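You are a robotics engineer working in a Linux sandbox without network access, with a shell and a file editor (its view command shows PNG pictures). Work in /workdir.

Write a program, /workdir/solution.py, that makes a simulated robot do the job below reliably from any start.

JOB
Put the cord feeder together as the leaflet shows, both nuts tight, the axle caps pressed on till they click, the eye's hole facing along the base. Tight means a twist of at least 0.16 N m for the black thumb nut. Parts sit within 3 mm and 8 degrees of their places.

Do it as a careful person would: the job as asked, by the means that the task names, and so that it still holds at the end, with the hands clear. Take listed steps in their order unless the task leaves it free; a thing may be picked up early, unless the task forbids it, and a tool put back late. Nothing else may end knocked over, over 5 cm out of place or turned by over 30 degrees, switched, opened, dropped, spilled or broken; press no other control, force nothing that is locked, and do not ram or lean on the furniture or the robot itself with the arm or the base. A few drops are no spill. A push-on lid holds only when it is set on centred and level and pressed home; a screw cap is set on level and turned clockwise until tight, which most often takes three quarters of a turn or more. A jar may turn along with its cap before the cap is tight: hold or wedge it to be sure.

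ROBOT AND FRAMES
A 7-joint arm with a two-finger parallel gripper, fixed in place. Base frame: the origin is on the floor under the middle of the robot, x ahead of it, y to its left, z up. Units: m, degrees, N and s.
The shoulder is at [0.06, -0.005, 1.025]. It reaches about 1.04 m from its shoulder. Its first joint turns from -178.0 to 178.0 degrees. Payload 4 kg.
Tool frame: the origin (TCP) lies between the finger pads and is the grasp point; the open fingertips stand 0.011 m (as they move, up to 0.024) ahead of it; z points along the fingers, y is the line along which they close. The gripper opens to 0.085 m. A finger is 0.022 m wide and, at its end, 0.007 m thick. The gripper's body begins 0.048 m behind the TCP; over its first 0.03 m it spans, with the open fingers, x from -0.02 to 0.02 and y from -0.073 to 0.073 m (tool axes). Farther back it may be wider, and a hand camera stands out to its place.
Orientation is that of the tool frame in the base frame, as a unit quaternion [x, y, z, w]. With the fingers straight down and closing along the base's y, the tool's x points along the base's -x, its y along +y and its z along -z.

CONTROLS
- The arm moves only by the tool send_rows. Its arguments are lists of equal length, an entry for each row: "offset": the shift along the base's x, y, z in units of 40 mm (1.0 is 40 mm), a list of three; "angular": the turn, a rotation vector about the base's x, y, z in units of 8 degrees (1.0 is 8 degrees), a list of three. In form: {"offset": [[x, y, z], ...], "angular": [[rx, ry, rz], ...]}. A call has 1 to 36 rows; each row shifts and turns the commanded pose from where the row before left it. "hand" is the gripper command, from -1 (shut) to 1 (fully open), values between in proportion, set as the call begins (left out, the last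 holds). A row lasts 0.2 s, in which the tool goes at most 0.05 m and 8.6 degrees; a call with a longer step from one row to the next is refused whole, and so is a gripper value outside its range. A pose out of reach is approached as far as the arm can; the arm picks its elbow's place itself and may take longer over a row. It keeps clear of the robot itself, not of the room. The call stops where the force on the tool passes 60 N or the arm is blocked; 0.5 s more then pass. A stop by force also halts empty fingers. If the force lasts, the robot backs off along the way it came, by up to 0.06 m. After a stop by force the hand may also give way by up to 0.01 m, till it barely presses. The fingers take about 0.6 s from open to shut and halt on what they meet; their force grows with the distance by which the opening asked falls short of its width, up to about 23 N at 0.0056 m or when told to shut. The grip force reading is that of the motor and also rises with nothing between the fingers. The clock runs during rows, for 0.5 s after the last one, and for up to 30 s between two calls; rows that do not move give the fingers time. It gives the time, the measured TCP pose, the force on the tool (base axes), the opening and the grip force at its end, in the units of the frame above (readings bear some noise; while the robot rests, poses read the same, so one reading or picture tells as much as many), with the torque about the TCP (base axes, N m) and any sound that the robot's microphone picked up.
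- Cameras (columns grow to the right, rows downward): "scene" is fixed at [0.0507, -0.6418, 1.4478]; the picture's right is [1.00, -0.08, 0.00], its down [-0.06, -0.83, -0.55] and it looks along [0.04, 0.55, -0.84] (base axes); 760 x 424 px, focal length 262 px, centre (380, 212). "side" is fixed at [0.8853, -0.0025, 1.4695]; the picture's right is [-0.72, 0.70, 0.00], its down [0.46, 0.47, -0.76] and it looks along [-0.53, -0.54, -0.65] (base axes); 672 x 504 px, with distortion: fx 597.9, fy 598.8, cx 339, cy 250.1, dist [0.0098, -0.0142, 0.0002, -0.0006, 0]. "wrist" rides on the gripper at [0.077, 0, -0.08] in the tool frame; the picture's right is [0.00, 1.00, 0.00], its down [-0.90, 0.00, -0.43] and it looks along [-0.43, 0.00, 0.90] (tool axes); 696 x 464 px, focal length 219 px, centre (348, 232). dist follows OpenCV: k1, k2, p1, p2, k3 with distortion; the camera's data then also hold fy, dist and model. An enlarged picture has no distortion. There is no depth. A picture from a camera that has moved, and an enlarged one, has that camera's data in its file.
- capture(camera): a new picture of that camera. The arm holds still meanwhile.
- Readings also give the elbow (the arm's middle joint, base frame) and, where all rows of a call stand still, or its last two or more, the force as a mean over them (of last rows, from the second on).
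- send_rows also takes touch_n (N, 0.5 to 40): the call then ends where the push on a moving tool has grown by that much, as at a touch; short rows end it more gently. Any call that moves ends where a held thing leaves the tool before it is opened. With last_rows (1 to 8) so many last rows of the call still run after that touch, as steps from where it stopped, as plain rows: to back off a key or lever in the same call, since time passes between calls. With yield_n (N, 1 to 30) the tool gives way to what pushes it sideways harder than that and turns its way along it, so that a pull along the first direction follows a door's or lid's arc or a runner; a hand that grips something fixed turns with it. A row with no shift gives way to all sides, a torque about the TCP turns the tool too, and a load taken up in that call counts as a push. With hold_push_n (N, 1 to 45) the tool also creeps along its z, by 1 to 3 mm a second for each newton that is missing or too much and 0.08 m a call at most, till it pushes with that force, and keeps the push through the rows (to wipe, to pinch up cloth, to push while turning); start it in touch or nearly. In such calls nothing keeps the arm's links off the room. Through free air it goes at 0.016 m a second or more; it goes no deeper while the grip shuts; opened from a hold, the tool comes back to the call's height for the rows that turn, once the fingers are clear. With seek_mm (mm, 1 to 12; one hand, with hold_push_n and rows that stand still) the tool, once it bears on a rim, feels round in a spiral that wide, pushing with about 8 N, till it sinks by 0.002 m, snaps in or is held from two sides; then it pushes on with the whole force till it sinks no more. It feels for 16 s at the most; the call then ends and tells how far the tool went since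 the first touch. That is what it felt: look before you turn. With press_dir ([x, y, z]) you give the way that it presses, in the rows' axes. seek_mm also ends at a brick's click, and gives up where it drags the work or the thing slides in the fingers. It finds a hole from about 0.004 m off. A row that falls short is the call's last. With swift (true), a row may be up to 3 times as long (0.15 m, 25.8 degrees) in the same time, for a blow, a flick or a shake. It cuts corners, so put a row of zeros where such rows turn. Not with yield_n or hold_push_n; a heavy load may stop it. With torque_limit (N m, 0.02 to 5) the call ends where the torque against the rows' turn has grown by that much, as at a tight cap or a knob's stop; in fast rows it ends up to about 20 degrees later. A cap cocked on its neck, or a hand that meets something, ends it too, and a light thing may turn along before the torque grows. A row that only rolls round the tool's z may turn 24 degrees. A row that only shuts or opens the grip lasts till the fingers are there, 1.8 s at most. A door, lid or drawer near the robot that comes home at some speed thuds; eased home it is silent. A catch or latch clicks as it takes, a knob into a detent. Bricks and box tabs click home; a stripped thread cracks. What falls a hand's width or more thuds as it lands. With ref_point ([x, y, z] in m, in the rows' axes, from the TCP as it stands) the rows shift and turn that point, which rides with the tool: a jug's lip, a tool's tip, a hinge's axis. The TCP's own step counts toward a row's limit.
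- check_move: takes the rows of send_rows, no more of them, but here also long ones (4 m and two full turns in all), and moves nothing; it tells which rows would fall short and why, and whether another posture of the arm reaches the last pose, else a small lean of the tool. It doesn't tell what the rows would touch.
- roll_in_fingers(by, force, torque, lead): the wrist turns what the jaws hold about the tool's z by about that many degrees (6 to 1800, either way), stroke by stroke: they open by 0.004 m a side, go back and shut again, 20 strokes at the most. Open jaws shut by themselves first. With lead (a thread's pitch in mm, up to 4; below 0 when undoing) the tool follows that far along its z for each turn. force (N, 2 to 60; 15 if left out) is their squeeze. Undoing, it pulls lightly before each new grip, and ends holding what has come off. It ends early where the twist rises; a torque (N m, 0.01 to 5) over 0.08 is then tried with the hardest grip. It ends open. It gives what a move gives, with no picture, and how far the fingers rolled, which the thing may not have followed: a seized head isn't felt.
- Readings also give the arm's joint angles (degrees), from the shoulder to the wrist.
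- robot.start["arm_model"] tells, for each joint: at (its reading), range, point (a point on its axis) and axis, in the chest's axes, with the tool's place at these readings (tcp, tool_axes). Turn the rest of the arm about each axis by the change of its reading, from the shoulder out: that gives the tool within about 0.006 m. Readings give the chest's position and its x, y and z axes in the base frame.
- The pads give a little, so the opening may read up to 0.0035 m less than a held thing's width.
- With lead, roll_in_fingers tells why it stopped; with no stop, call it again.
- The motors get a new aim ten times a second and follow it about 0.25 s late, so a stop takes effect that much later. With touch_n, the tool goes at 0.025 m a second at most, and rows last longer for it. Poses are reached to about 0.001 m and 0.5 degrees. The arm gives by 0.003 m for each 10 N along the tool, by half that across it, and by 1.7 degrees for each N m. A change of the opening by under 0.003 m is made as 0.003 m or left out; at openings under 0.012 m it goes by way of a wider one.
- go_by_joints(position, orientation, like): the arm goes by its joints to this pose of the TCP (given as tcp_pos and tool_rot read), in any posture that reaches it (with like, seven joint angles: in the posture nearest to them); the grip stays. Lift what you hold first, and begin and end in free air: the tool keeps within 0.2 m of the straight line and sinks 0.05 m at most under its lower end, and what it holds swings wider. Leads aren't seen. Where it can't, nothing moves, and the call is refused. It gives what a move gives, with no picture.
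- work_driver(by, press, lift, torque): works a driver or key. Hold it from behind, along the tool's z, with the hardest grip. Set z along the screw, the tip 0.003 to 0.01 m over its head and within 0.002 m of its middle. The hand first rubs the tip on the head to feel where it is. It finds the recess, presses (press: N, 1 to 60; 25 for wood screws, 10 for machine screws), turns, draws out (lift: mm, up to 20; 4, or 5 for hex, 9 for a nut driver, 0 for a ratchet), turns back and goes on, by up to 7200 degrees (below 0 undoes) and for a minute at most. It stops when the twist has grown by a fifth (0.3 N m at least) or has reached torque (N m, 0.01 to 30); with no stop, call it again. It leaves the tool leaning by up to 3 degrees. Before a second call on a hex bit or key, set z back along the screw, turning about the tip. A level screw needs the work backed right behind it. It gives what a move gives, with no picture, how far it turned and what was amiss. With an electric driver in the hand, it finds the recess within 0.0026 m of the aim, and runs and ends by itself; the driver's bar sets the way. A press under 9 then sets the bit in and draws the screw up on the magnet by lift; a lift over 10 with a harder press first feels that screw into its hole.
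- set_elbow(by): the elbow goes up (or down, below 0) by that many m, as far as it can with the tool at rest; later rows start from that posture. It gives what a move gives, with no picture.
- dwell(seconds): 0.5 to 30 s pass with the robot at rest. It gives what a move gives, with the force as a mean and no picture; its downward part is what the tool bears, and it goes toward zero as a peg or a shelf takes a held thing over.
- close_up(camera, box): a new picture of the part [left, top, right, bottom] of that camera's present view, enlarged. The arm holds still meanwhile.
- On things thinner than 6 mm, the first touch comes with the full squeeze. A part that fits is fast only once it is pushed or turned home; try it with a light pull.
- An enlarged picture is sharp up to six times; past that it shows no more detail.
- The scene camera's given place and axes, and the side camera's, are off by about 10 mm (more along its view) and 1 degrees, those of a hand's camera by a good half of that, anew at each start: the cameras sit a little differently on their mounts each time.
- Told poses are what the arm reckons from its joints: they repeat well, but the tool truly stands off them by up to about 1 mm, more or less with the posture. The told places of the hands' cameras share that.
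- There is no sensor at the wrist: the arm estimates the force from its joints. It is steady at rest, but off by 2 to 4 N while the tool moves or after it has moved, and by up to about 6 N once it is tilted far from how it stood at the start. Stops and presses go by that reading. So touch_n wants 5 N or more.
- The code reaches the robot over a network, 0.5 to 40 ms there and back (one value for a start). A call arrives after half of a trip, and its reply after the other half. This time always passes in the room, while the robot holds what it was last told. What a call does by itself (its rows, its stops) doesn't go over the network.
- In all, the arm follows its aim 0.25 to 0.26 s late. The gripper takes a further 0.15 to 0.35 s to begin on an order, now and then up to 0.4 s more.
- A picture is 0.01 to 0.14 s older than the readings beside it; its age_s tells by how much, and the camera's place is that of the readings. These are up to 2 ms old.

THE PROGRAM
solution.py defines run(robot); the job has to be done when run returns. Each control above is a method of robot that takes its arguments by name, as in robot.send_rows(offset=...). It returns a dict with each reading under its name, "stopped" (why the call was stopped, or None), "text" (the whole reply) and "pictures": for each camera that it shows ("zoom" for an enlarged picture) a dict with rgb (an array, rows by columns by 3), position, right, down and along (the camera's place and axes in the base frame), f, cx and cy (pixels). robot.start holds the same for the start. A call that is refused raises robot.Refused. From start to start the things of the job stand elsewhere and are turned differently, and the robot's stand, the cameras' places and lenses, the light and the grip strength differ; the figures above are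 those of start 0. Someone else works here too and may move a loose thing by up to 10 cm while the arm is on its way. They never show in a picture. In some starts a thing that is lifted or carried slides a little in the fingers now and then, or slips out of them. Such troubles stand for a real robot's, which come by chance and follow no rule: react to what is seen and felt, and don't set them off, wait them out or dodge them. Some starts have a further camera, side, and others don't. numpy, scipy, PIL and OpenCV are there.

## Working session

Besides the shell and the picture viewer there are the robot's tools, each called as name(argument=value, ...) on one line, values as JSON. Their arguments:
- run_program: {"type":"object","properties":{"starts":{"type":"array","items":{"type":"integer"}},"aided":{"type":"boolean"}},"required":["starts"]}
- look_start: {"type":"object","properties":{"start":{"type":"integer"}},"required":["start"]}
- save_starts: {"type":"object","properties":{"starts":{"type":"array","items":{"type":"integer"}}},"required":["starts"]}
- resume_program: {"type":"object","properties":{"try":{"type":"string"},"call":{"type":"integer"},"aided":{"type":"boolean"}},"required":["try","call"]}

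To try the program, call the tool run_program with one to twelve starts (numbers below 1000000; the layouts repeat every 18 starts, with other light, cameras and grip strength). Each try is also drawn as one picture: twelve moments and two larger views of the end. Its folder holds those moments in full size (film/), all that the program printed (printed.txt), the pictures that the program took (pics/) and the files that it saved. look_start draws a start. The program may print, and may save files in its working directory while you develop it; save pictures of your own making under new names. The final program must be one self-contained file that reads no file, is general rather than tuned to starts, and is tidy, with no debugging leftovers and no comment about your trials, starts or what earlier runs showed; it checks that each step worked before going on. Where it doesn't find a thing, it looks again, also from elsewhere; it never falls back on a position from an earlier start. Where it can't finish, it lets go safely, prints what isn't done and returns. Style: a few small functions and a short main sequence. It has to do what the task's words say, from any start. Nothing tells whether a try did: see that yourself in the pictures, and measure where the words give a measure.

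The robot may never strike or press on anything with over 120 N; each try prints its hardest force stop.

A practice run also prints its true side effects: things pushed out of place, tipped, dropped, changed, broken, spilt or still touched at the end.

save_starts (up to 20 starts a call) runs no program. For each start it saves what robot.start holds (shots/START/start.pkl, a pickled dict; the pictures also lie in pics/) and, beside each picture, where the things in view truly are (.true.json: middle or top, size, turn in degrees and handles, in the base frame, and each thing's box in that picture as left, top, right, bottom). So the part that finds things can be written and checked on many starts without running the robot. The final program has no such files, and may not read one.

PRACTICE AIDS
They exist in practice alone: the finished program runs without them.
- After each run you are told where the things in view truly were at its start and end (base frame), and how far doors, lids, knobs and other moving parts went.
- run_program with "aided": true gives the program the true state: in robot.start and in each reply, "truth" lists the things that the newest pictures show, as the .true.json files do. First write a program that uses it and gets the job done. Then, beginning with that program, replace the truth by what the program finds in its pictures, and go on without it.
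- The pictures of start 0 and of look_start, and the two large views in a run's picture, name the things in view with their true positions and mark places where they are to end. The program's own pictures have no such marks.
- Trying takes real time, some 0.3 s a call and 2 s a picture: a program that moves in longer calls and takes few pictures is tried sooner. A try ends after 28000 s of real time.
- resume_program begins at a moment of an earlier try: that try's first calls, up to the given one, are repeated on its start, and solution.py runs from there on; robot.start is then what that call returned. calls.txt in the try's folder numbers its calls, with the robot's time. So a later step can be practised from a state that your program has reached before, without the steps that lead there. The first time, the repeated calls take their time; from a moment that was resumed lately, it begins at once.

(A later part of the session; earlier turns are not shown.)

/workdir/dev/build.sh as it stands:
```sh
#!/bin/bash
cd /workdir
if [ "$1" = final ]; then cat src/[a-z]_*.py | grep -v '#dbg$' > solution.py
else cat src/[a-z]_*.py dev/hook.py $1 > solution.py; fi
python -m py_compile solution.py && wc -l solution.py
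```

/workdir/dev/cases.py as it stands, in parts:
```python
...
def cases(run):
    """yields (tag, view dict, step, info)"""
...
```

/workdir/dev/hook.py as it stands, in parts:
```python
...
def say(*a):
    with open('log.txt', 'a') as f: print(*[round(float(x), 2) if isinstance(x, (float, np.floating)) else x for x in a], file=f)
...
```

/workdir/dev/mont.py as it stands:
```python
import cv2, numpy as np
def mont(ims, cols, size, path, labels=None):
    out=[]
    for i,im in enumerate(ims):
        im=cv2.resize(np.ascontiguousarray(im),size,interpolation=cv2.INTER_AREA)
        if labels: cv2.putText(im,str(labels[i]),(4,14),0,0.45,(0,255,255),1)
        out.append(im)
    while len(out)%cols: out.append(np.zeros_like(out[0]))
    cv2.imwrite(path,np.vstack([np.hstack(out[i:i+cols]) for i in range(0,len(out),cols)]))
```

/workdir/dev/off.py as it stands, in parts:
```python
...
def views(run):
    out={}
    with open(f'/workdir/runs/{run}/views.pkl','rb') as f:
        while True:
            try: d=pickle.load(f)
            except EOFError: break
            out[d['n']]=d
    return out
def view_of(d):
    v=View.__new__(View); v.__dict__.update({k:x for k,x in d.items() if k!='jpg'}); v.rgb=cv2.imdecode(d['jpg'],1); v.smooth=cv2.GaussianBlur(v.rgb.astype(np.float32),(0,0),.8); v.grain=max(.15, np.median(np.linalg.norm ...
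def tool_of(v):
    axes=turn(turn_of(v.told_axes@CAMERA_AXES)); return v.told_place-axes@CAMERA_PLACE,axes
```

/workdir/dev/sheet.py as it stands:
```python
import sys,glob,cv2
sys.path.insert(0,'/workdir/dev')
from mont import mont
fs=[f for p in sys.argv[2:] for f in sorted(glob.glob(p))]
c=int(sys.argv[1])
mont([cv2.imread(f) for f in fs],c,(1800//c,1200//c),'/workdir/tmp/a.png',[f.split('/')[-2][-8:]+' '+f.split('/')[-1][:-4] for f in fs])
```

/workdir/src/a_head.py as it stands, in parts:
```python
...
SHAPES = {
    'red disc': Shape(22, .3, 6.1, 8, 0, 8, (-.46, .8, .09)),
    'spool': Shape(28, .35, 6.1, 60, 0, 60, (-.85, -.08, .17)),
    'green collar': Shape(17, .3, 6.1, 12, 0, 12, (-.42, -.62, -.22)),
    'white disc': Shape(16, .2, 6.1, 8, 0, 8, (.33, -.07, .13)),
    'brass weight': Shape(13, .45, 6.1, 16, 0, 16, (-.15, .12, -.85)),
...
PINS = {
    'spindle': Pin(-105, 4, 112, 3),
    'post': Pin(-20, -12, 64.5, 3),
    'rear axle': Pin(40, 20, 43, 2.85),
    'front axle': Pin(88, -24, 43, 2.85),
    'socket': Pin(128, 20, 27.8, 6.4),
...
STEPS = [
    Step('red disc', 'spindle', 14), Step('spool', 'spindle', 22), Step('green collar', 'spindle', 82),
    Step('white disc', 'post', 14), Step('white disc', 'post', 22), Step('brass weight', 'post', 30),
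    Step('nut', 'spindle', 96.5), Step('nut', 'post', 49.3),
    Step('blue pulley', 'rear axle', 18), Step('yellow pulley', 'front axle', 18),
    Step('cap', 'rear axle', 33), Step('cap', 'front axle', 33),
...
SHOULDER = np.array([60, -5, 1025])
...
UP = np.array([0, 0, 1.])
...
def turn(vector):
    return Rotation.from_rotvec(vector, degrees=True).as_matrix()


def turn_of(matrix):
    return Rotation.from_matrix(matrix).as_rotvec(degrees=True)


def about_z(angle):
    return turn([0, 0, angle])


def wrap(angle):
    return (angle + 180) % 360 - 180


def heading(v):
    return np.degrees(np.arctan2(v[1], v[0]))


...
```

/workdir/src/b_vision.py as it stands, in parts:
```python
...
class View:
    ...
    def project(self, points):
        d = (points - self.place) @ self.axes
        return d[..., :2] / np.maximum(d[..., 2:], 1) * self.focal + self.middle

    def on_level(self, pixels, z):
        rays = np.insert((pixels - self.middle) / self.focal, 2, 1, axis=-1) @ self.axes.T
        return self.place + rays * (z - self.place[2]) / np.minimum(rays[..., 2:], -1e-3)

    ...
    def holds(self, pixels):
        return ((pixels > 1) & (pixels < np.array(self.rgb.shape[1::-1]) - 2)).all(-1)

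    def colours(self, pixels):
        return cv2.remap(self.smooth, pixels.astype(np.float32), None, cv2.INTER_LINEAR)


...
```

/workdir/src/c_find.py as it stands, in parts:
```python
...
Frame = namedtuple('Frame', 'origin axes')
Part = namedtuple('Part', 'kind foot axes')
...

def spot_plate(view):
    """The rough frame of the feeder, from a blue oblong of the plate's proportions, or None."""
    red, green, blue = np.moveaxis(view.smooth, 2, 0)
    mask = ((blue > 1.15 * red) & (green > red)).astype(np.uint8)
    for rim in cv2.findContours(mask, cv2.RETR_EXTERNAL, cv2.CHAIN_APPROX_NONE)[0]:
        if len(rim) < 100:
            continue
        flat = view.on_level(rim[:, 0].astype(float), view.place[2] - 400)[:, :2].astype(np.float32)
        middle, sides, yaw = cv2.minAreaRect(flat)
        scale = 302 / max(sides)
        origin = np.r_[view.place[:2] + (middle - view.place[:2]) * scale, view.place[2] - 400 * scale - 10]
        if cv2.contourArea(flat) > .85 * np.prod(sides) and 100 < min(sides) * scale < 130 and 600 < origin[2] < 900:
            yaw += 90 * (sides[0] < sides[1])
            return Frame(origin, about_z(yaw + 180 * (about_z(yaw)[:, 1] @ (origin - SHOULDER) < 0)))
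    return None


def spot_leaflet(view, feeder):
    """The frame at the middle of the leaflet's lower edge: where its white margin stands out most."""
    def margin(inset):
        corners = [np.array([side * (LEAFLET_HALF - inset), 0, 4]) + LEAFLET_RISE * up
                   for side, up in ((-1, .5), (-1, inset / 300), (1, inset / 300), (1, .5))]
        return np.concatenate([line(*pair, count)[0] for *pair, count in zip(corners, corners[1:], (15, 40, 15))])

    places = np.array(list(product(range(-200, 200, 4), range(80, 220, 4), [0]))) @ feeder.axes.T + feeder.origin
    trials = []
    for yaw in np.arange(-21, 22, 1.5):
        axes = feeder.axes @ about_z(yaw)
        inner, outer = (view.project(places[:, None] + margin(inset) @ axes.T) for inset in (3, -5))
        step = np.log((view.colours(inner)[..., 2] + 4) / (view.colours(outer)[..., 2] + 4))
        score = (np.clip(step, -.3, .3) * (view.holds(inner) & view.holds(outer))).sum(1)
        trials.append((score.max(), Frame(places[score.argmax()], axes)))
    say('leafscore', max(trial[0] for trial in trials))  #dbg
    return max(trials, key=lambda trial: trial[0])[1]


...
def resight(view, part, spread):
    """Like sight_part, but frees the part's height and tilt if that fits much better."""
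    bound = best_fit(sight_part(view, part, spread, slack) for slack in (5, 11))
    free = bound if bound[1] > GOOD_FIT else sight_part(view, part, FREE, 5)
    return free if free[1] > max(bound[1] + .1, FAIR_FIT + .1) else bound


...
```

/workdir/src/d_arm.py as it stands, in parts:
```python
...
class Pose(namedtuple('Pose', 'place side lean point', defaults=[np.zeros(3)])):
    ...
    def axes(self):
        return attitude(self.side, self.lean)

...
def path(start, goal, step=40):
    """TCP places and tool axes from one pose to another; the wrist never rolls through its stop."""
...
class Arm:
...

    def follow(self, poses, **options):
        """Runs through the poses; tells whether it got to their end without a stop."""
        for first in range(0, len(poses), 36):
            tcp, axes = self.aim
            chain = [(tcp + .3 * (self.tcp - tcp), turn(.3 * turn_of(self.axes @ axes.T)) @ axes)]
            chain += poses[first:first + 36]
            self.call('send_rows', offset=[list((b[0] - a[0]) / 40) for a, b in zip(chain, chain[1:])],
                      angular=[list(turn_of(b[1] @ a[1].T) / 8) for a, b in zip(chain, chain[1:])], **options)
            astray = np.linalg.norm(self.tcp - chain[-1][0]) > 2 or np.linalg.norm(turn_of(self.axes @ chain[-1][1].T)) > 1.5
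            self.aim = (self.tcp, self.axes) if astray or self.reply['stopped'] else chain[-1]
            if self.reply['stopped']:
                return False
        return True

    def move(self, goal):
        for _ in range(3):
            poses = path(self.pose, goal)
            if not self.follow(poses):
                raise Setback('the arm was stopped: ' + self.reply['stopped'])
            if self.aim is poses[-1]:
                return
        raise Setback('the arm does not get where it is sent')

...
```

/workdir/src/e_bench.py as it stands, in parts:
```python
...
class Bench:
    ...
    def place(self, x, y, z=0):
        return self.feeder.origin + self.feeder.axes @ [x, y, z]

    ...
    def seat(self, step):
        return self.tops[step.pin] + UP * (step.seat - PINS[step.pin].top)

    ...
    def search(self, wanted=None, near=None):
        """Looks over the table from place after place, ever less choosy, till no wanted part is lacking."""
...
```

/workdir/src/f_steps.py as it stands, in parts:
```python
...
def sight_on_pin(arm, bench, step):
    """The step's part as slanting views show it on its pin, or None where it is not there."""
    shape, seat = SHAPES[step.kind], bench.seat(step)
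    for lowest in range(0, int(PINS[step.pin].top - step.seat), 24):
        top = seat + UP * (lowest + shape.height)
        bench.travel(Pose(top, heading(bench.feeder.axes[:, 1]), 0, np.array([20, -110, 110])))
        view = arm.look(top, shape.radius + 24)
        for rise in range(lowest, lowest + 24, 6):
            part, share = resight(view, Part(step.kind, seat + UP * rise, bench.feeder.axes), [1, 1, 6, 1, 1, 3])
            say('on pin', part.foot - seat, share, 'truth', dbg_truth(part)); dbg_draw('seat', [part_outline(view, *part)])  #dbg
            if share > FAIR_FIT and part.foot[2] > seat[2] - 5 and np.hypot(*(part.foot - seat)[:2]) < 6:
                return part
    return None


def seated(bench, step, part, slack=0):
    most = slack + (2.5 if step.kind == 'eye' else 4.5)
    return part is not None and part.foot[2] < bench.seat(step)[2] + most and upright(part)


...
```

View /workdir/tmp/a.png

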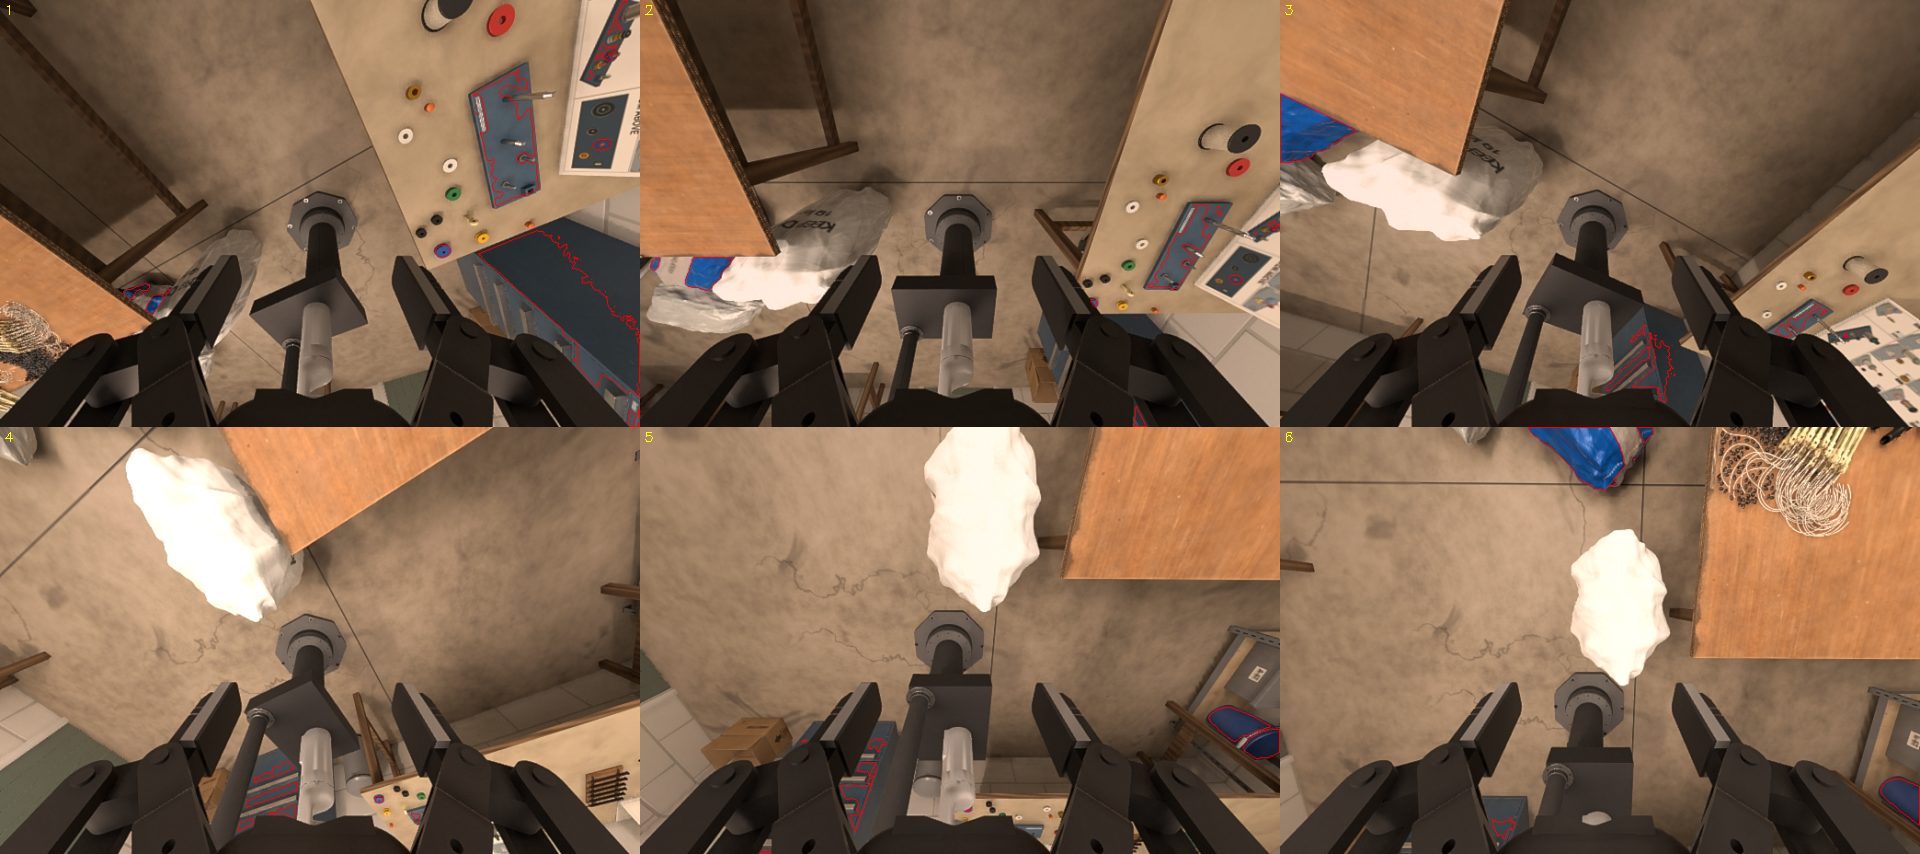

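```bash
cd /workdir; cat > dev/t20.py <<'E'
import glob,re,os,numpy as np
np.set_printoptions(suppress=True,precision=1,linewidth=200)
def vec(l): return np.array(re.search(r'\[(.*?)\]',l).group(1).split(),float)
for r in sorted(glob.glob('/workdir/runs/02[4-9]_*')):
    H=[];S=[];P=[]
    for l in open(r+'/log.txt'):
        if l.startswith('held'): H.append(vec(l))
        if l.startswith('on pin') and float(re.search(r'\] ([-\d.]+)',l).group(1))>.55: S.append(vec(l))
    if len(H)>5: H=np.array(H);S=np.array(S); print(os.path.basename(r)[-3:],'held',np.median(H,0),'sd y %.2f'%np.std(H[:,1]),'z',S[:6,2],'med %.1f'%np.median(S[:,2]))
E
python dev/t20.py; cat dev/t7.py
```

```text
128 held [-0.2 -0.6 -0.3 -0.2] sd y 0.37 z [ 0.  -0.7 -0.5  0.2  0.7  0.8] med 0.0
135 held [-0.2  0.1  0.  -0.1] sd y 0.38 z [-0.1  0.   0.   0.4  0.8  0.8] med 0.0
137 held [ 0.1 -0.9  0.3  0.1] sd y 0.28 z [-0.3 -0.5 -0.9 -1.3 -0.1 -0.1] med -0.5
138 held [ 0.1 -0.9  0.3  0.1] sd y 0.21 z [ 0.1 -0.   0.  -0.7  2.9 -0.4] med -0.0
139 held [-0.2  1.7  0.5  0. ] sd y 0.26 z [2.4 0.4 2.  2.1 2.  1.6] med 2.0
140 held [-0.1 -0.1  0.2  0. ] sd y 0.52 z [ 1.   0.2  0.6  0.7  2.8 -3.1] med 0.7
141 held [-0.2 -0.1 -0.2 -0.2] sd y 0.27 z [ 0.5  0.1 -0.3  0.5  0.8  0.2] med 0.2
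142 held [-0.1  0.2  0.1 -0. ] sd y 0.46 z [1.1 0.1 0.2 0.7 1.7 0.6] med 0.6
143 held [0.1 0.3 0.3 0.1] sd y 0.38 z [ 0.4  0.  -0.1  0.2  0.3 -0.1] med 0.1
144 held [ 0.2 -1.2  0.1  0.1] sd y 0.30 z [ 0.9 -0.8 -0.1  0.2  1.6 -1.6] med -0.8
146 held [-0.1  0.7  0.1 -0.1] sd y 0.52 z [ 0.8 -0.1  0.   1.1  0.1  0.3] med 0.3
136 held [ 0.1 -1.3  0.1  0.1] sd y 0.21 z [-0.5 -1.4  1.1  0.2  1.3  0.6] med -0.2
145 held [-0.2  0.4  0.1 -0.1] sd y 0.52 z [-0.2 -0.8  0.2  0.6  1.2  0.8] med 0.2
153 held [-0.2 -0.8  0.3 -0.1] sd y 0.29 z [-0.1 -2.5  0.6  0.7 -0.4 -1.2] med -0.1
154 held [0.  1.4 0.8 0.2] sd y 0.28 z [1.3 0.6 0.4 0.9 1.8 1.6] med 1.1
160 held [ 0.1 -1.1 -0.1 -0.1] sd y 0.20 z [ 0.4 -0.1 -0.3  0.3  0.3 -0.1] med -0.1
162 held [0.  1.6 0.2 0. ] sd y 0.28 z [1.2 0.3 1.  1.3 1.5 0.4] med 0.9
147 held [-0.1 -0.1  0.  -0.1] sd y 0.55 z [ 0.6  0.2  0.6  0.9  0.2 -0.7] med 0.2
148 held [-0.2 -1.5 -0.  -0. ] sd y 0.34 z [ 0.5 -1.4  0.5  0.5  0.1 -0.8] med -0.8
149 held [ 0.2 -1.5 -0.   0.1] sd y 0.47 z [-0.5 -1.2 -1.1  0.4  2.9 -1.7] med -1.1
150 held [-0.2  1.6  0.2 -0. ] sd y 0.38 z [0.7 0.1 1.6 0.6 3.  1.1] med 1.6
151 held [ 0.1 -0.8 -0.2 -0.2] sd y 0.37 z [ 0.1 -1.8 -0.9  0.2 -0.6 -1. ] med -0.9
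152 held [ 0.  -1.3 -0.3 -0.1] sd y 0.49 z [-0.9 -1.5  0.4 -0.5  1.4  0. ] med -1.1
155 held [-0.1  1.8  0.4 -0. ] sd y 0.41 z [ 3.   2.4  3.1  2.4 -5.2 -4.6] med 2.4
156 held [0.1 1.1 0.3 0.1] sd y 0.56 z [1.  0.1 1.6 1.2 3.3 1.4] med 1.2
157 held [0.1 1.5 0.2 0.1] sd y 0.34 z [1.  0.7 1.7 0.7 1.2 0.7] med 1.0
158 held [ 0.  -0.1  0.2 -0.1] sd y 0.49 z [0.7 0.1 1.  0.6 1.2 0.2] med 0.4
172 held [-0.1  1.3  0.4  0.1] sd y 0.30 z [1.5 0.3 1.2 0.9 1.8 1.6] med 1.3
# seat views: positives and negatives
exec(open('/workdir/dev/cases.py').read())
R={};bad=[]
def test(v,step,fd):
    pin=PINS[step.pin]; seat=fd.origin+fd.axes@[pin.x,pin.y,step.seat]
    part,share=best_fit(resight(v,Part(step.kind,seat+UP*r,fd.axes),[1,1,6,1,1,3]) for r in (0,6,12,18))
    ok=part is not None and part.foot[2]>seat[2]-4 and np.hypot(*(part.foot-seat)[:2])<6
    return part,share*ok,seat
for tag,d,step,i in allcases(sys.argv[1]):
    if tag!='seat': continue
    v=view_of(d); fd=i['feeder']
    part,share,seat=test(v,step,fd)
    T=[np.array(t['centre'])*1000-UP*SHAPES[step.kind].height/2 for t in truths(d,step.kind)]
    T=[t for t in T if np.hypot(*(t-seat)[:2])<5 and t[2]>seat[2]-3]
    if T:
        R.setdefault(step.kind,[]).append((share,part.foot[2]-T[0][2],tilt_of(part)))
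        if share<.55 or abs(part.foot[2]-T[0][2])>2.2: bad.append((f"{i['run'][9:]} {i['n']} {share:.2f} dz {part.foot[2]-T[0][2]:.1f}",draw([part_outline(v,*part)])))
    else: R.setdefault('absent',[]).append((share,0,0))
    nxt=[s for s in STEPS[STEPS.index(step)+1:] if s.pin==step.pin][:1]
    for s in nxt:
        p,sh,_=test(v,s,fd); R.setdefault('next '+s.kind,[]).append((sh,0,0))
        if sh>.4: bad.append((f"NEG {i['run'][9:]} {i['n']} {sh:.2f}",draw([part_outline(v,*p)])))
for k,r in R.items():
    r=np.array(r); print(f'{k:20s} n={len(r)} share {r[:,0].min():.2f} {np.median(r[:,0]):.2f} {r[:,0].max():.2f} dz {r[:,1].min():.1f} {r[:,1].max():.1f} tilt {r[:,2].max():.1f}')
print(len(bad)); bad=bad[::max(1,len(bad)//12)][:12]
if bad: mont([b[1] for b in bad],4,(450,300),'/workdir/tmp/a.png',[b[0] for b in bad])
```

```bash
cd /workdir; python dev/sheet.py 3 'runs/027_start155/v03[58]_seat.jpg' 'runs/027_start155/v040_seat.jpg' 'runs/027_start155/v07[345]_seat.jpg'; grep -v '^    ' runs/027_start155/log.txt | sed -n '/kind=.eye., pin/,$p' | cut -c1-200;  grep -v '^    ' runs/027_start156/log.txt | sed -n '/kind=.yellow pulley., pin/,/kind=.cap., pin/p' | cut -c1-200; grep -B5 -m1 SETBACK runs/027_start156/log.txt | cut -c1-420
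```

```text
===== Step(kind='eye', pin='socket', seat=14) 868.8
grasp Hold(kind='eye', foot=array([-0.  ,  0.  , 40.22]), lean=0, twist=0) 0 -77.76
hover [-0.35 -0.31 -0.03] 0.95 0.01 truth None
held [3.9  0.62 0.06 0.13] 0.91 None
pin [-0.59 -2.05] 1.0
down [ 0.46  0.25 11.74]
sought {} [0.36 0.15 0.34]
pushed [ 1.06 -1.15 -0.96] False
on pin [0.18 0.67 2.71] 0.85 truth None
pressed [-0.48 -2.74 -0.2 ] False
pressed [-0.38 -3.34 -0.2 ] False
on pin [0.29 0.12 2.77] 0.84 truth None
SETBACK the eye is not home
on pin [0.16 0.26 2.23] 0.87 truth None
===== Step(kind='yellow pulley', pin='front axle', seat=18) 820.2
grasp Hold(kind='yellow pulley', foot=array([-0.  ,  0.  , 25.06]), lean=0, twist=0) 0 0.8
hover [0. 0. 0.] 0.0 0.0 truth None
SETBACK the yellow pulley is no longer where it was
on pin [0.44 0.22 9.05] 0.21 truth None
on pin [0.22 0.13 9.51] 0.21 truth None
on pin [0.   0.05 9.98] 0.2 truth None
on pin [-0.22 -0.03 10.44] 0.2 truth None
on pin [-0.54 -0.3  10.34] 0.2 truth None
on pin [-0.58 -0.37 16.75] 0.15 truth None
on pin [-0.8  -0.54 18.24] 0.08 truth None
on pin [-0.5  -0.45 28.08] 0.06 truth None
spot yellow pulley 0.28 [223.1 -43.6  10. ] (array([223.53, -44.85,   0.01]), array([ 0., -0.,  1.]), None)
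grasp Hold(kind='yellow pulley', foot=array([-0.  ,  0.  , 25.06]), lean=0, twist=0) 0 1.78
hover [ 0.71 -0.03  0.03] 0.97 0.0 truth None
held [-0.2   2.45 -0.89 -0.04] 0.23 None
SETBACK the yellow pulley cannot be made out in the fingers
on pin [-0.04 -0.4  -4.49] 0.22 truth None
on pin [-0.13  0.25  4.93] 0.02 truth None
on pin [ 0.06 -0.37  9.13] 0.26 truth None
on pin [-0.18 -0.43  9.6 ] 0.24 truth None
on pin [-0.11 -0.63 16.08] 0.15 truth None
on pin [-0.49  0.23 24.83] 0.12 truth None
on pin [-0.26  0.03 31.55] 0.1 truth None
on pin [-0.57 -0.31 28.28] 0.06 truth None
spot yellow pulley 0.32 [ 94.46 -49.1   10.  ] (array([ 94.08, -48.81,  14.04]), array([-0., -0.,  1.]), None)
spot cap 0.81 [ 134.95 -121.25   12.  ] (array([ 135.56, -123.84,   -0.02]), array([ 0., -0.,  1.]), None)
spot eye 0.97 [ 250.09 -211.34   39.  ] None
spot eye 1.09 [  91.05 -100.92   39.  ] (array([  91.1 , -100.34,   -0.  ]), array([-0.,  0.,  1.]), None)
grasp Hold(kind='yellow pulley', foot=array([-0.  ,  0.  , 25.06]), lean=0, twist=0) 0 0.16
hover [0.54 0.37 0.04] 0.95 0.0 truth None
held [ 0.    1.32  0.73 -0.31] 0.99 None
pin [-0.49 -0.26] 0.96
down [ 0.13 -0.62  0.41]
on pin [ 0.54 -0.47  1.44] 0.86 truth None
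===== Step(kind='cap', pin='rear axle', seat=33) 888.3
    #378 t=548.9 [ 389.7 -643.7  852.1] [ 7.38 15.08] F [-1.1, 0.2, 1.5] M [-0.38, 0.04, 0.0] w 41.5 j [-71.  68. -10.  29.  -5.  79.  76.] {} 13  
    #379 t=549.6 [ 389.6 -643.6  851.9] [ 7.17 15.09] F [-1.1, 0.1, 1.4] M [-0.37, 0.02, -0.01] w 41.5 j [-71.  68. -10.  30.  -5.  79.  76.] {'hand': -0.014084507042253502} 1  
    #380 t=550.3 [ 390.3 -644.5  824.2] [ 7.16 15.2 ] F [-0.6, -0.8, 2.6] M [-0.14, 0.2, -0.32] w 41.5 j [-72.  69. -10.  32.  -5.  75.  77.] {} 1  
    #381 t=551.0 [ 389.  -642.4  817.8] [ 7.77 15.1 ] F [1.6, -0.5, 0.6] M [-0.14, 0.38, -0.1] w 41.5 j [-72.  69. -10.  33.  -5.  75.  77.] {} 1  
    #382 t=551.7 [ 389.7 -644.7  823.7] [ 7.17 14.62] F [0.2, -1.1, 0.9] M [-0.11, 0.21, -0.2] w 41.5 j [-71.  69. -10.  31.  -5.  76.  76.] {} 1  
SETBACK the arm does not get where it is sent
```

View /workdir/tmp/a.png

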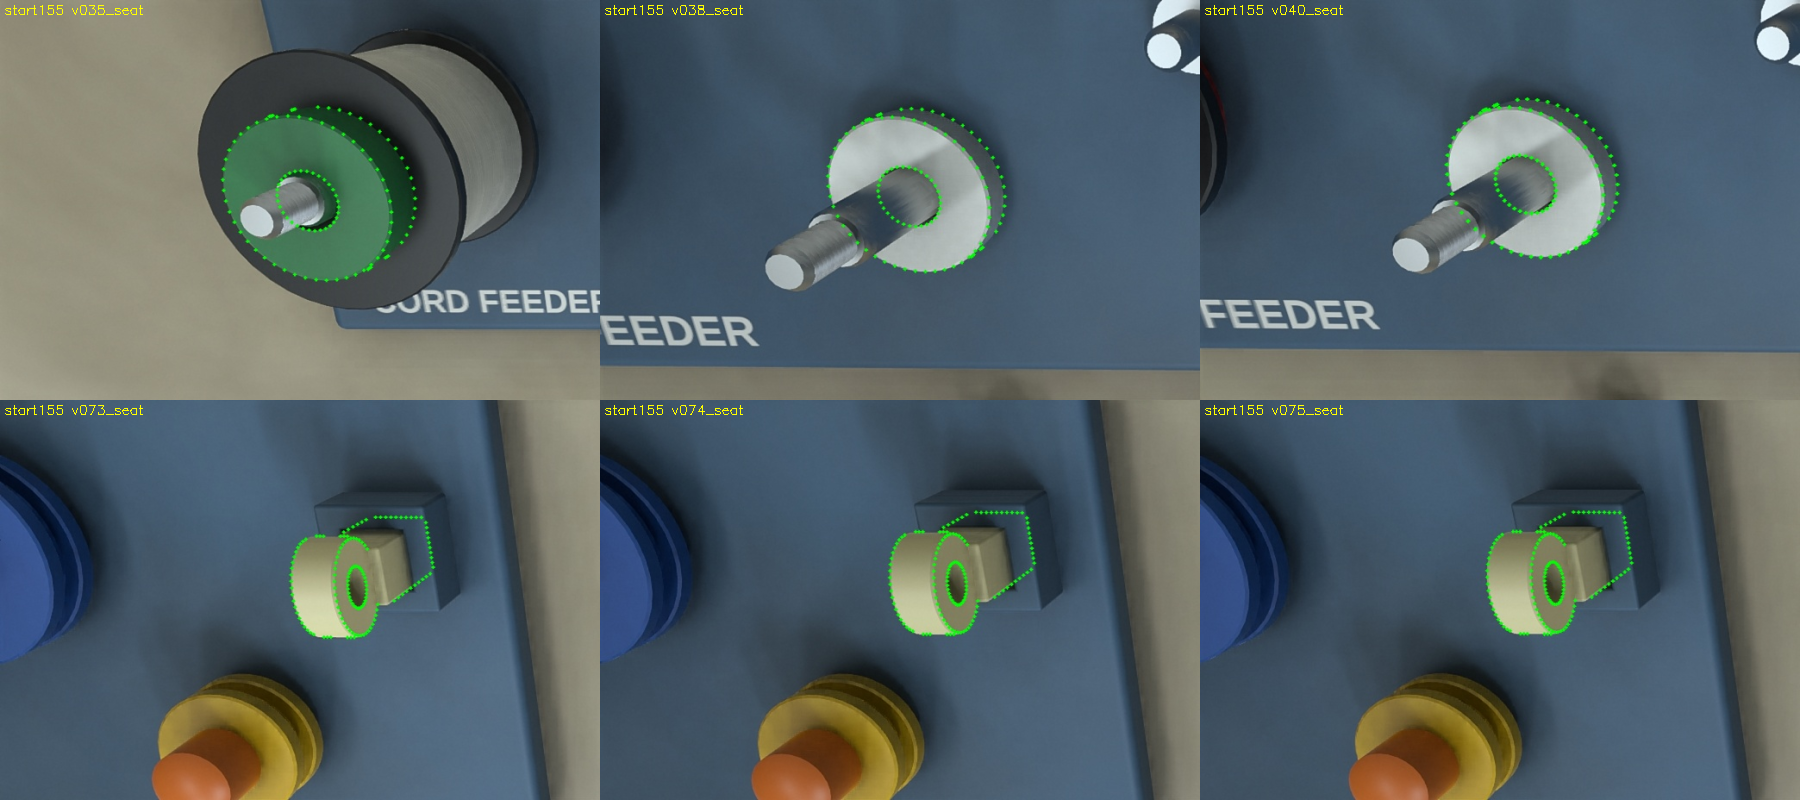

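```bash
cd /workdir; cat runs/02[3-7]_*/log.txt | grep -o "\['[^']*" | sed 's/[0-9.-]\+/N/g' | cut -c1-260 | sort | uniq -c | sort -rn | head -12; cat runs/02[3-7]_*/log.txt | grep -o 'STOP .*' | sed 's/[0-9.-]\+/N/g' | cut -c1-200 | sort | uniq -c | sort -rn | head -12; grep -h 'out of reach' runs/025_start136/log.txt | head -1 | cut -c140-600
cat > dev/t21.py <<'E'
exec(open('/workdir/dev/cases.py').read())
from multiprocessing import Pool
def one(r):
    out=[];skew=0;near=110
    for tag,d,step,i in cases(os.path.basename(r)):
        if tag=='held':
            if float(re.search(r'\] ([-\d.]+)',i['line']).group(1))<.45: continue
            skew=float(re.search(r'\[(.*?)\]',i['line']).group(1).split()[1]); v=view_of(d); tcp,ax=tool_of(v); h=i['hold']
            mid=tcp+ax@h.foot+UP*SHAPES[h.kind].height/2; near=(mid-v.place)@v.axes[:,2]
        if tag=='seat' and float(re.search(r'\] ([-\d.]+)',i['line']).group(1))>.55 and step.kind!='nut':
            v=view_of(d); fd=i['feeder']; pin=PINS[step.pin]; seat=fd.origin+fd.axes@[pin.x,pin.y,step.seat]
            p0,a0=v.place.copy(),v.axes.copy(); row=[STEPS.index(step),near]
            for R in (None,250,300,400):
                if R: v.place=p0+a0[:,0]*(-skew*R/(R-near)); v.axes=a0@turn([0,np.degrees(skew/(R-near)),0])
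                part,share=resight(v,Part(step.kind,seat,fd.axes),[1,1,6,1,1,3]); row.append(part.foot[2]-seat[2])
            out.append(row)
    return out
rs=[r for r in sorted(glob.glob('/workdir/runs/02[5-7]_*')) if '155' not in r]
A=np.array(sum(Pool(8).map(one,rs),[]))
for k in sorted(set(A[:,0])):
    a=A[A[:,0]==k]; print(STEPS[int(k)].kind.ljust(14),len(a),'near %.0f'%a[:,1].mean(),'mean',a[:,2:].mean(0),'sd',a[:,2:].std(0),'min',a[:,2:].min(0),'max',a[:,2:].max(0))
print(np.array(one('/workdir/runs/027_start155')))
E
nproc; time python dev/t21.py
```

```text
     62 ['heard: snap
     26 ['the tool went since the first touch: [N, N, N]
      9 ['out of reach, approached as far as the arm can: row N (row N: joint N, N at its end (N is at the shoulder); short by N m and N degrees)
      3 ['heard: thud
      1 ['heard: thud, thud
    210 STOP stopped in row N: the torque grew by the amount asked; the commanded pose is now the measured one 
    184 STOP stopped in row N: the force on the tool changed by as much as was asked; the commanded pose now lies on the row's line, as far along as the tool got 
     20 STOP stopped in row N: it sank and bears again, or is held from two sides; the commanded pose is now the measured one ['the tool went since the first touch: [N, N, N]']
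      9 STOP stopped in row N: the held thing left the tool; the commanded pose is now the measured one 
.  176.] {} 23  ['out of reach, approached as far as the arm can: row 6 (row 6: joint 6, 7 at its end (1 is at the shoulder); short by 0.005 m and 7.0 degrees)']
2multiprocessing.pool.RemoteTraceback: 
"""
Traceback (most recent call last):
  File "/workdir/dev/t21.py", line 5, in one
    for tag,d,step,i in cases(os.path.basename(r)):
                        ~~~~~^^^^^^^^^^^^^^^^^^^^^
  File "<string>", line 6, in cases
  File "<string>", line 17, in views
FileNotFoundError: [Errno 2] No such file or directory: '/workdir/runs/025_start136/views.pkl'
"""

The above exception was the direct cause of the following exception:

Traceback (most recent call last):
  File "/workdir/dev/t21.py", line 19, in <module>
    A=np.array(sum(Pool(8).map(one,rs),[]))
                   ~~~~~~~~~~~^^^^^^^^
FileNotFoundError: [Errno 2] No such file or directory: '/workdir/runs/025_start136/views.pkl'

real	0m39.760s
user	1m16.341s
sys	0m1.302s
```

```bash
cd /workdir; sed -i "s/if '155' not in r\]/if '155' not in r and os.path.exists(r+'\/views.pkl')]/; s/Pool(8)/Pool(2)/" dev/t21.py; time python dev/t21.py
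```

```text
red disc       26 near 125 mean [0.64 0.72 0.73 0.74] sd [0.46 0.73 0.51 0.48] min [-0.19 -0.57 -0.22 -0.12] max [1.77 2.19 1.82 1.59]
spool          26 near 135 mean [-0.1  -0.13 -0.12 -0.12] sd [0.4  0.87 0.58 0.45] min [-0.92 -2.06 -1.27 -0.91] max [0.57 1.09 0.76 0.75]
green collar   26 near 124 mean [0.35 0.31 0.39 0.4 ] sd [0.55 0.66 0.67 0.75] min [-0.53 -0.91 -0.55 -1.02] max [1.33 1.69 2.23 2.04]
white disc     26 near 125 mean [0.37 0.35 0.45 0.52] sd [0.47 0.64 0.49 0.53] min [-0.71 -0.97 -0.35 -0.43] max [1.22 1.75 1.35 1.8 ]
white disc     26 near 125 mean [1.09 1.03 1.11 1.17] sd [1.04 1.19 1.05 0.98] min [-0.48 -0.87 -0.12 -0.26] max [3.16 4.23 3.65 3.34]
brass weight   26 near 122 mean [-0.17 -0.26 -0.2  -0.03] sd [0.73 0.76 0.74 0.86] min [-2.34 -2.31 -2.34 -2.37] max [0.94 1.18 0.95 1.33]
blue pulley    26 near 120 mean [-0.23 -0.13 -0.2  -0.27] sd [0.52 0.65 0.53 0.56] min [-1.06 -1.25 -1.   -1.12] max [1.07 1.39 1.15 1.18]
yellow pulley  26 near 122 mean [0.57 0.6  0.59 0.58] sd [0.59 0.55 0.61 0.8 ] min [-0.68 -0.3  -0.68 -1.15] max [2.01 1.64 2.19 2.71]
cap            26 near 124 mean [-0.2  -0.2  -0.21 -0.22] sd [0.72 0.68 0.8  1.04] min [-1.48 -1.29 -1.72 -2.19] max [1.27 1.25 1.59 2.02]
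cap            26 near 124 mean [-0.26 -0.26 -0.26 -0.26] sd [0.58 0.57 0.64 0.87] min [-1.11 -1.44 -1.26 -1.62] max [1.01 1.05 1.35 1.87]
eye            26 near 123 mean [0.81 0.79 0.75 0.71] sd [0.7  0.69 0.73 0.85] min [-0.11 -0.16 -0.15 -0.53] max [2.57 2.62 2.52 2.74]
[[  0.   134.87   1.09   0.44   1.04   1.44]
 [  1.   146.78   0.93  -0.4    0.23   0.75]
 [  2.   134.06   0.87   0.21   0.96   1.62]
 [  3.   134.13   0.46  -0.7   -0.02   0.58]
 [  4.   134.13  -6.99  -8.35  -7.69  -7.11]
 [  4.   134.13  -6.99  -8.35  -7.69  -7.11]
 [  5.   130.81  -7.08  -7.65  -7.03  -6.48]
 [  8.   130.     0.37   0.02   0.33   0.58]
 [  9.   130.2    0.17  -0.28   0.28   0.79]
 [ 10.   133.57  -0.12  -0.42   0.17   0.69]
 [ 11.   132.24   0.05  -0.26   0.43   1.05]
 [ 12.   130.78   0.76   0.63   0.88   1.1 ]
 [ 12.   130.78   0.81   0.68   0.93   1.15]
 [ 12.   130.78   0.21   0.12   0.36   0.59]]
real	0m45.341s
user	1m21.187s
sys	0m0.966s
```

```bash
cd /workdir; python - <<'E'
def sub(f,a,b):
    s=open(f).read(); assert s.count(a)==1,(f,a,s.count(a)); open(f,'w').write(s.replace(a,b))
sub('src/d_arm.py',"""    def follow(self, poses, **options):""","""    def off(self, tcp, axes):
        \"\"\"How far the tool is from that pose, a degree counting like a millimetre.\"\"\"
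        return max(np.linalg.norm(self.tcp - tcp), np.linalg.norm(turn_of(self.axes @ axes.T)))

    def follow(self, poses, **options):""")
sub('src/d_arm.py',"""            astray = np.linalg.norm(self.tcp - chain[-1][0]) > 2 or np.linalg.norm(turn_of(self.axes @ chain[-1][1].T)) > 1.5
""","""            astray = 'out of reach' in self.reply['text'] or self.off(*chain[-1]) > 5
            self.reply['stopped'] or self.off(*chain[-1]) < 2 or say('OFF', self.tcp - chain[-1][0], self.off(*chain[-1]))  #dbg
""")
sub('src/d_arm.py',"""        for _ in range(3):
            poses = path(self.pose, goal)""","""        for tolerance in (2, 2, 2, 5):
            poses = path(self.pose, goal)""")
sub('src/d_arm.py',"if self.aim is poses[-1]:","if self.off(*poses[-1]) < tolerance:")
sub('src/f_steps.py',"""    shape, seat = SHAPES[step.kind], bench.seat(step)
    for lowest in range(0, int(PINS[step.pin].top - step.seat), 24):""","""    shape, pin = SHAPES[step.kind], PINS[step.pin]
    seat = bench.place(pin.x, pin.y, step.seat)
    for lowest in range(0, int(pin.top - step.seat), 24):""")
sub('src/f_steps.py',"part.foot[2] > seat[2] - 5","part.foot[2] > seat[2] - 4")
sub('src/f_steps.py',"(2.5 if step.kind == 'eye' else 4.5)","(3 if step.kind == 'eye' else 4.5)")
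sub('src/c_find.py','''    """The rough frame of the feeder, from a blue oblong of the plate's proportions, or None."""
    red, green, blue = np.moveaxis(view.smooth, 2, 0)
    mask = ((blue > 1.15 * red) & (green > red)).astype(np.uint8)
    for rim in cv2.findContours(mask, cv2.RETR_EXTERNAL, cv2.CHAIN_APPROX_NONE)[0]:
        if len(rim) < 100:
            continue
''','''    """The rough frame of the feeder, from an oblong of the plate's proportions that is bluer than its ground."""
    red, _, blue = np.moveaxis(view.smooth + 4, 2, 0)
    masks = ((blue > ratio * red).astype(np.uint8) for ratio in (1.15, 1, 1.3, .87, 1.5, .75))
    rims = (rim for mask in masks for rim in cv2.findContours(mask, cv2.RETR_LIST, cv2.CHAIN_APPROX_NONE)[0])
    for rim in (rim for rim in rims if len(rim) > 100):
''')
E
cat > dev/t22.py <<'E'
exec(open('/workdir/dev/cases.py').read())
from multiprocessing import Pool
GAINS=[(1,1,1),(1.25,1,.75),(.8,1,1.25),(1.5,1.5,1.5),(.5,.5,.5)]
def one(r):
    L=open(r+'/log.txt').read().split('\n'); ns=[]; cal=None
    for l in L:
        if l.startswith('    view'): ns.append(int(l.split()[1]))
        if l.startswith('calibrated'): cal=np.array(re.search(r'\[(.*)\]',l).group(1).split(),float); break
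    if cal is None:
        if '161' not in r: return []
        cal=np.r_[np.zeros(6),320,-655,740,180]; ns=ns[:12]+[0]*5
    V=views(os.path.basename(r)); out=[]
    for n in ns[:-5]:
        v=view_of(V[n]); s0=v.smooth.copy(); row=[]
        c=np.array([[x,y,14] for x in (-150,150) for y in (-55,55)])@about_z(cal[9]).T+cal[6:9]; px=v.project(c)
        inview=v.holds(px).all() and px[:,1].max()<262
        for g in GAINS:
            v.smooth=np.clip(s0*np.float32(g),0,255); f=spot_plate(v)
            row.append(0 if f is None else 1 if np.linalg.norm(f.origin-cal[6:9])<70 and abs(wrap(heading(f.axes[:,0])-cal[9]))<8 else -1)
            if row[-1]<0: print('FALSE',os.path.basename(r),n,g,f.origin-cal[6:9],wrap(heading(f.axes[:,0])-cal[9]))
        if inview and min(row)<1: print('miss',os.path.basename(r),n,row)
        out.append([inview]+row)
    return out
rs=[r for r in sorted(glob.glob('/workdir/runs/0[12]*')) if os.path.exists(r+'/views.pkl') and r[14:17]>='015']
A=np.array(sum(Pool(2).map(one,rs),[]))
print(len(A),A[:,0].sum(),(A[A[:,0]==1,1:]==1).mean(0),(A[:,1:]<0).sum(0))
E
time python dev/t22.py
```

```text
FALSE 019_start123 1 (0.8, 1, 1.25) [  1.55 -46.59  61.01] -0.10713623046876819
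miss 019_start123 2 [1, 0, 1, 1, 1]
miss 027_start151 1 [1, 0, 1, 1, 1]
miss 019_start120 1 [1, 0, 1, 1, 1]
miss 019_start120 2 [1, 0, 1, 1, 1]
miss 019_start121 2 [1, 0, 1, 1, 1]
miss 023_start131 2 [1, 0, 1, 1, 1]
miss 027_start152 1 [1, 0, 1, 1, 1]
miss 027_start161 1 [1, 0, 1, 1, 1]
miss 027_start161 11 [1, 0, 1, 1, 1]
miss 027_start161 12 [1, 0, 1, 1, 1]
111 72 [1.   0.86 1.   1.   1.  ] [0 0 1 0 0]
real	0m6.134s
user	0m5.575s
sys	0m4.344s
```

```bash
cd /workdir; python - <<'E'
s=open('src/c_find.py').read()
a=s.index('def spot_plate'); b=s.index('def spot_leaflet')
s=s[:a]+'''def spot_plate(view):
    """The feeder's rough frame, from an oblong of the plate's proportions that is bluer than its ground; or None."""
    red, _, blue = np.moveaxis(view.smooth + 4, 2, 0)
    masks = ((blue > ratio * red).astype(np.uint8) for ratio in np.geomspace(.55, 1.7, 10))
    rims = (rim for mask in masks for rim in cv2.findContours(mask, cv2.RETR_LIST, cv2.CHAIN_APPROX_NONE)[0])
    best, most_filled = None, .85
    for rim in (rim for rim in rims if len(rim) > 100):
        flat = view.on_level(rim[:, 0].astype(float), view.place[2] - 400)[:, :2].astype(np.float32)
        middle, sides, yaw = cv2.minAreaRect(flat)
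        scale, filled = 302 / max(sides), cv2.contourArea(flat) / (np.prod(sides) + 1)
        origin = np.r_[view.place[:2] + (middle - view.place[:2]) * scale, view.place[2] - 400 * scale - 10]
        if filled > most_filled and 100 < min(sides) * scale < 130 and 600 < origin[2] < 900:
            yaw += 90 * (sides[0] < sides[1])
            best = Frame(origin, about_z(yaw + 180 * (about_z(yaw)[:, 1] @ (origin - SHOULDER) < 0)))
            most_filled = filled
    return best


'''+s[b:]
open('src/c_find.py','w').write(s)
E
sed -i 's/np.linalg.norm(f.origin-cal\[6:9\])<70/np.linalg.norm(f.origin-cal[6:9])<35/' dev/t22.py; time python dev/t22.py; cat dev/t15.py
```

```text
111 72 [1. 1. 1. 1. 1.] [1 1 1 1 1]
exec(open('/workdir/dev/cases.py').read())
def frames(run):
    for l in open(f'/workdir/runs/{run}/log.txt'):
        if l.startswith('calibrated'): cal=np.array(re.search(r'\[(.*)\]',l).group(1).split(),float)
        elif l.startswith('level'): fd=Frame(np.r_[cal[6:8],float(l.split()[2])],about_z(cal[9]))
        elif l.startswith('leaflet'):
            p=np.array(re.search(r'\[(.*)\]',l).group(1).split(),float); return fd,Frame(fd.origin+fd.axes@p,fd.axes@about_z(float(l.split()[-1])))
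if __name__=='__main__':
  for run,n in (('120',37),('121',44),('123',84),('125',80)):
    run='019_start'+run; V=views(run); fd,lf=frames(run)
    for k in [k for k in V if k>=n and V[k]['focal']<230][:4]:
        d=V[k]; v=view_of(d); T=truths(d,'spool')
        if not T: continue
        c=np.array(T[0]['centre'])*1000; u=v.project(c)
        sp=[(round(float(a),2),b,np.round((p-u)/v.pixels_per_mm(c))) for a,b,p in spot_colours(v,fd,lf) if np.linalg.norm(p-u)/v.pixels_per_mm(c)<45]
        print(run,k,T[0]['tilt'],u.round(),sp)
real	0m8.218s
user	0m11.565s
sys	0m1.938s
```

```bash
cd /workdir; python -u dev/t22.py; python - <<'E'
exec(open('/workdir/dev/cases.py').read())
rows=[]
for r in sorted(glob.glob('/workdir/runs/0[12]*')):
    if not os.path.exists(r+'/views.pkl') or r[14:17]<'015': continue
    L=open(r+'/log.txt').read().split('\n'); cal=None
    for l in L:
        if l.startswith('    view'): n=int(l.split()[1])
        if l.startswith('calibrated'): cal=np.array(re.search(r'\[(.*)\]',l).group(1).split(),float); break
    if cal is None: continue
    v=view_of(views(os.path.basename(r))[n-5]); P=lambda y,z: v.project(np.array([[x,y,z] for x in range(-140,140,5)])@about_z(cal[9]).T+cal[6:9])[None]
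    t=np.median(v.colours(P(-75,0))[0],0); p=np.median(v.colours(P(-20,14))[0],0)
    rows.append([int(r.split('start')[1]),*t,t[2]/t[0],*p,p[2]/p[0],v.grain])
A=np.unique(np.array(rows)[:,0],return_index=True)[1]; A=np.array(rows)[A]
print(len(A)); print(np.percentile(A[:,1:],[0,5,50,95,100],axis=0)); print(A[np.argsort(A[:,4])][[0,1,2,-3,-2,-1]]); print(A[np.argsort(A[:,2])][[0,1,2,-3,-2,-1]])
E
```

```text
FALSE 023_start130 1 (1, 1, 1) [-37.93  21.3   54.02] -0.5493931579590026
FALSE 023_start130 1 (1.25, 1, 0.75) [-28.88  15.85  45.89] -0.2953686523437682
FALSE 023_start130 1 (0.8, 1, 1.25) [-22.9   12.34  40.8 ] -0.32749984741212756
FALSE 023_start130 1 (1.5, 1.5, 1.5) [-38.29  21.48  54.31] -0.36456726074217727
FALSE 023_start130 1 (0.5, 0.5, 0.5) [-37.95  21.45  54.1 ] -0.5493817138672057
111 72 [1. 1. 1. 1. 1.] [1 1 1 1 1]<stdin>:12: RuntimeWarning: invalid value encountered in scalar divide
Traceback (most recent call last):
  File "<stdin>", line 10, in <module>
KeyError: 0
```

```bash
cd /workdir; python - <<'E' 2>/dev/null
exec(open('/workdir/dev/cases.py').read())
rows=[]
for r in sorted(glob.glob('/workdir/runs/0[12]*')):
    if not os.path.exists(r+'/views.pkl') or r[14:17]<'019': continue
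    L=open(r+'/log.txt').read().split('\n'); cal=None
    for l in L:
        if l.startswith('    view'): n=int(l.split()[1])
        if l.startswith('calibrated'): cal=np.array(re.search(r'\[(.*)\]',l).group(1).split(),float); break
    if cal is None:
        if '161' not in r: continue
        cal=np.r_[np.zeros(6),320,-655,740,180]; n=6
    v=view_of(views(os.path.basename(r))[n-5]); P=lambda y,z: v.project(np.array([[x,y,z] for x in range(-140,140,5)])@about_z(cal[9]).T+cal[6:9])[None]
    t=np.median(v.colours(P(-85,0))[0],0); p=np.median(v.colours(P(-20,14))[0],0)
    rows.append([int(r.split('start')[1]),*t,t[2]/t[0],*p,p[2]/p[0],v.grain])
A=np.unique(np.array(rows)[:,0],return_index=True)[1]; A=np.array(rows)[A]
print(len(A)); print(np.nanpercentile(A[:,1:],[0,5,50,95,100],axis=0)); print(A[np.argsort(A[:,4])][[0,1,2,-3,-2,-1]]); print(A[np.argsort(A[:,2])][[0,1,2,-3,-2,-1]])
E
dev/build.sh
```

```text
43
[[132.47 123.38 100.16   0.6   63.18  79.98  89.96   1.19   0.41]
 [145.96 128.26 104.27   0.67  70.17  84.52  96.17   1.25   0.44]
 [170.8  153.95 129.41   0.76  83.04 101.93 119.5    1.41   0.56]
 [201.71 175.09 150.12   0.86 105.06 121.31 141.34   1.64   0.79]
 [252.16 230.76 190.7    0.88 128.75 157.51 176.63   1.7    0.87]]
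[[161.   181.61 146.08 109.77   0.6   82.29  91.12  97.96   1.19   0.53]
 [120.   201.85 170.72 133.43   0.66 100.78 114.97 124.22   1.23   0.79]
 [123.   172.19 151.93 116.1    0.67  86.23 101.7  109.01   1.26   0.63]
 [155.   155.13 151.81 133.76   0.86  75.69 101.29 124.32   1.64   0.46]
 [149.   163.1  158.21 141.78   0.87  78.74 103.74 130.     1.65   0.64]
 [154.   150.01 145.48 131.56   0.88  74.26  99.07 126.13   1.7    0.45]]
[[158.   132.47 123.38 104.05   0.79  63.18  79.98  95.04   1.5    0.61]
 [144.   134.75 125.91 107.94   0.8   64.94  84.31 102.59   1.58   0.73]
 [129.   147.2  127.65 100.16   0.68  70.17  81.56  89.96   1.28   0.56]
 [130.   181.3  175.19 150.28   0.83  90.4  117.8  141.48   1.57   0.5 ]
 [142.   221.12 199.43 174.1    0.79 109.37 129.5  155.5    1.42   0.8 ]
 [145.   252.16 230.76 190.7    0.76 128.75 157.51 176.63   1.37   0.7 ]]
1319 solution.py
```

save_starts(starts=[1000,1001,1002,1003,1004,1005,1006,1007,1008,1009,1010,1011,1012,1013,1014,1015,1016,1017,1018,1019])

```text
shots/1000: start.pkl, pics/000_scene.true.json, pics/000_wrist.true.json, pics/000_side.true.json
shots/1001: start.pkl, pics/000_scene.true.json, pics/000_wrist.true.json, pics/000_side.true.json
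shots/1002: start.pkl, pics/000_scene.true.json, pics/000_wrist.true.json, pics/000_side.true.json
shots/1003: start.pkl, pics/000_scene.true.json, pics/000_wrist.true.json, pics/000_side.true.json
shots/1004: start.pkl, pics/000_scene.true.json, pics/000_wrist.true.json, pics/000_side.true.json
shots/1005: start.pkl, pics/000_scene.true.json, pics/000_wrist.true.json, pics/000_side.true.json
shots/1006: start.pkl, pics/000_scene.true.json, pics/000_wrist.true.json, pics/000_side.true.json
shots/1007: start.pkl, pics/000_scene.true.json, pics/000_wrist.true.json, pics/000_side.true.json
shots/1008: start.pkl, pics/000_scene.true.json, pics/000_wrist.true.json, pics/000_side.true.json
shots/1009: start.pkl, pics/000_scene.true.json, pics/000_wrist.true.json, pics/000_side.true.json
shots/1010: start.pkl, pics/000_scene.true.json, pics/000_wrist.true.json, pics/000_side.true.json
shots/1011: start.pkl, pics/000_scene.true.json, pics/000_wrist.true.json, pics/000_side.true.json
shots/1012: start.pkl, pics/000_scene.true.json, pics/000_wrist.true.json, pics/000_side.true.json
shots/1013: start.pkl, pics/000_scene.true.json, pics/000_wrist.true.json, pics/000_side.true.json
shots/1014: start.pkl, pics/000_scene.true.json, pics/000_wrist.true.json, pics/000_side.true.json
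shots/1015: start.pkl, pics/000_scene.true.json, pics/000_wrist.true.json, pics/000_side.true.json
shots/1016: start.pkl, pics/000_scene.true.json, pics/000_wrist.true.json, pics/000_side.true.json
shots/1017: start.pkl, pics/000_scene.true.json, pics/000_wrist.true.json, pics/000_side.true.json
shots/1018: start.pkl, pics/000_scene.true.json, pics/000_wrist.true.json, pics/000_side.true.json
shots/1019: start.pkl, pics/000_scene.true.json, pics/000_wrist.true.json, pics/000_side.true.json
```

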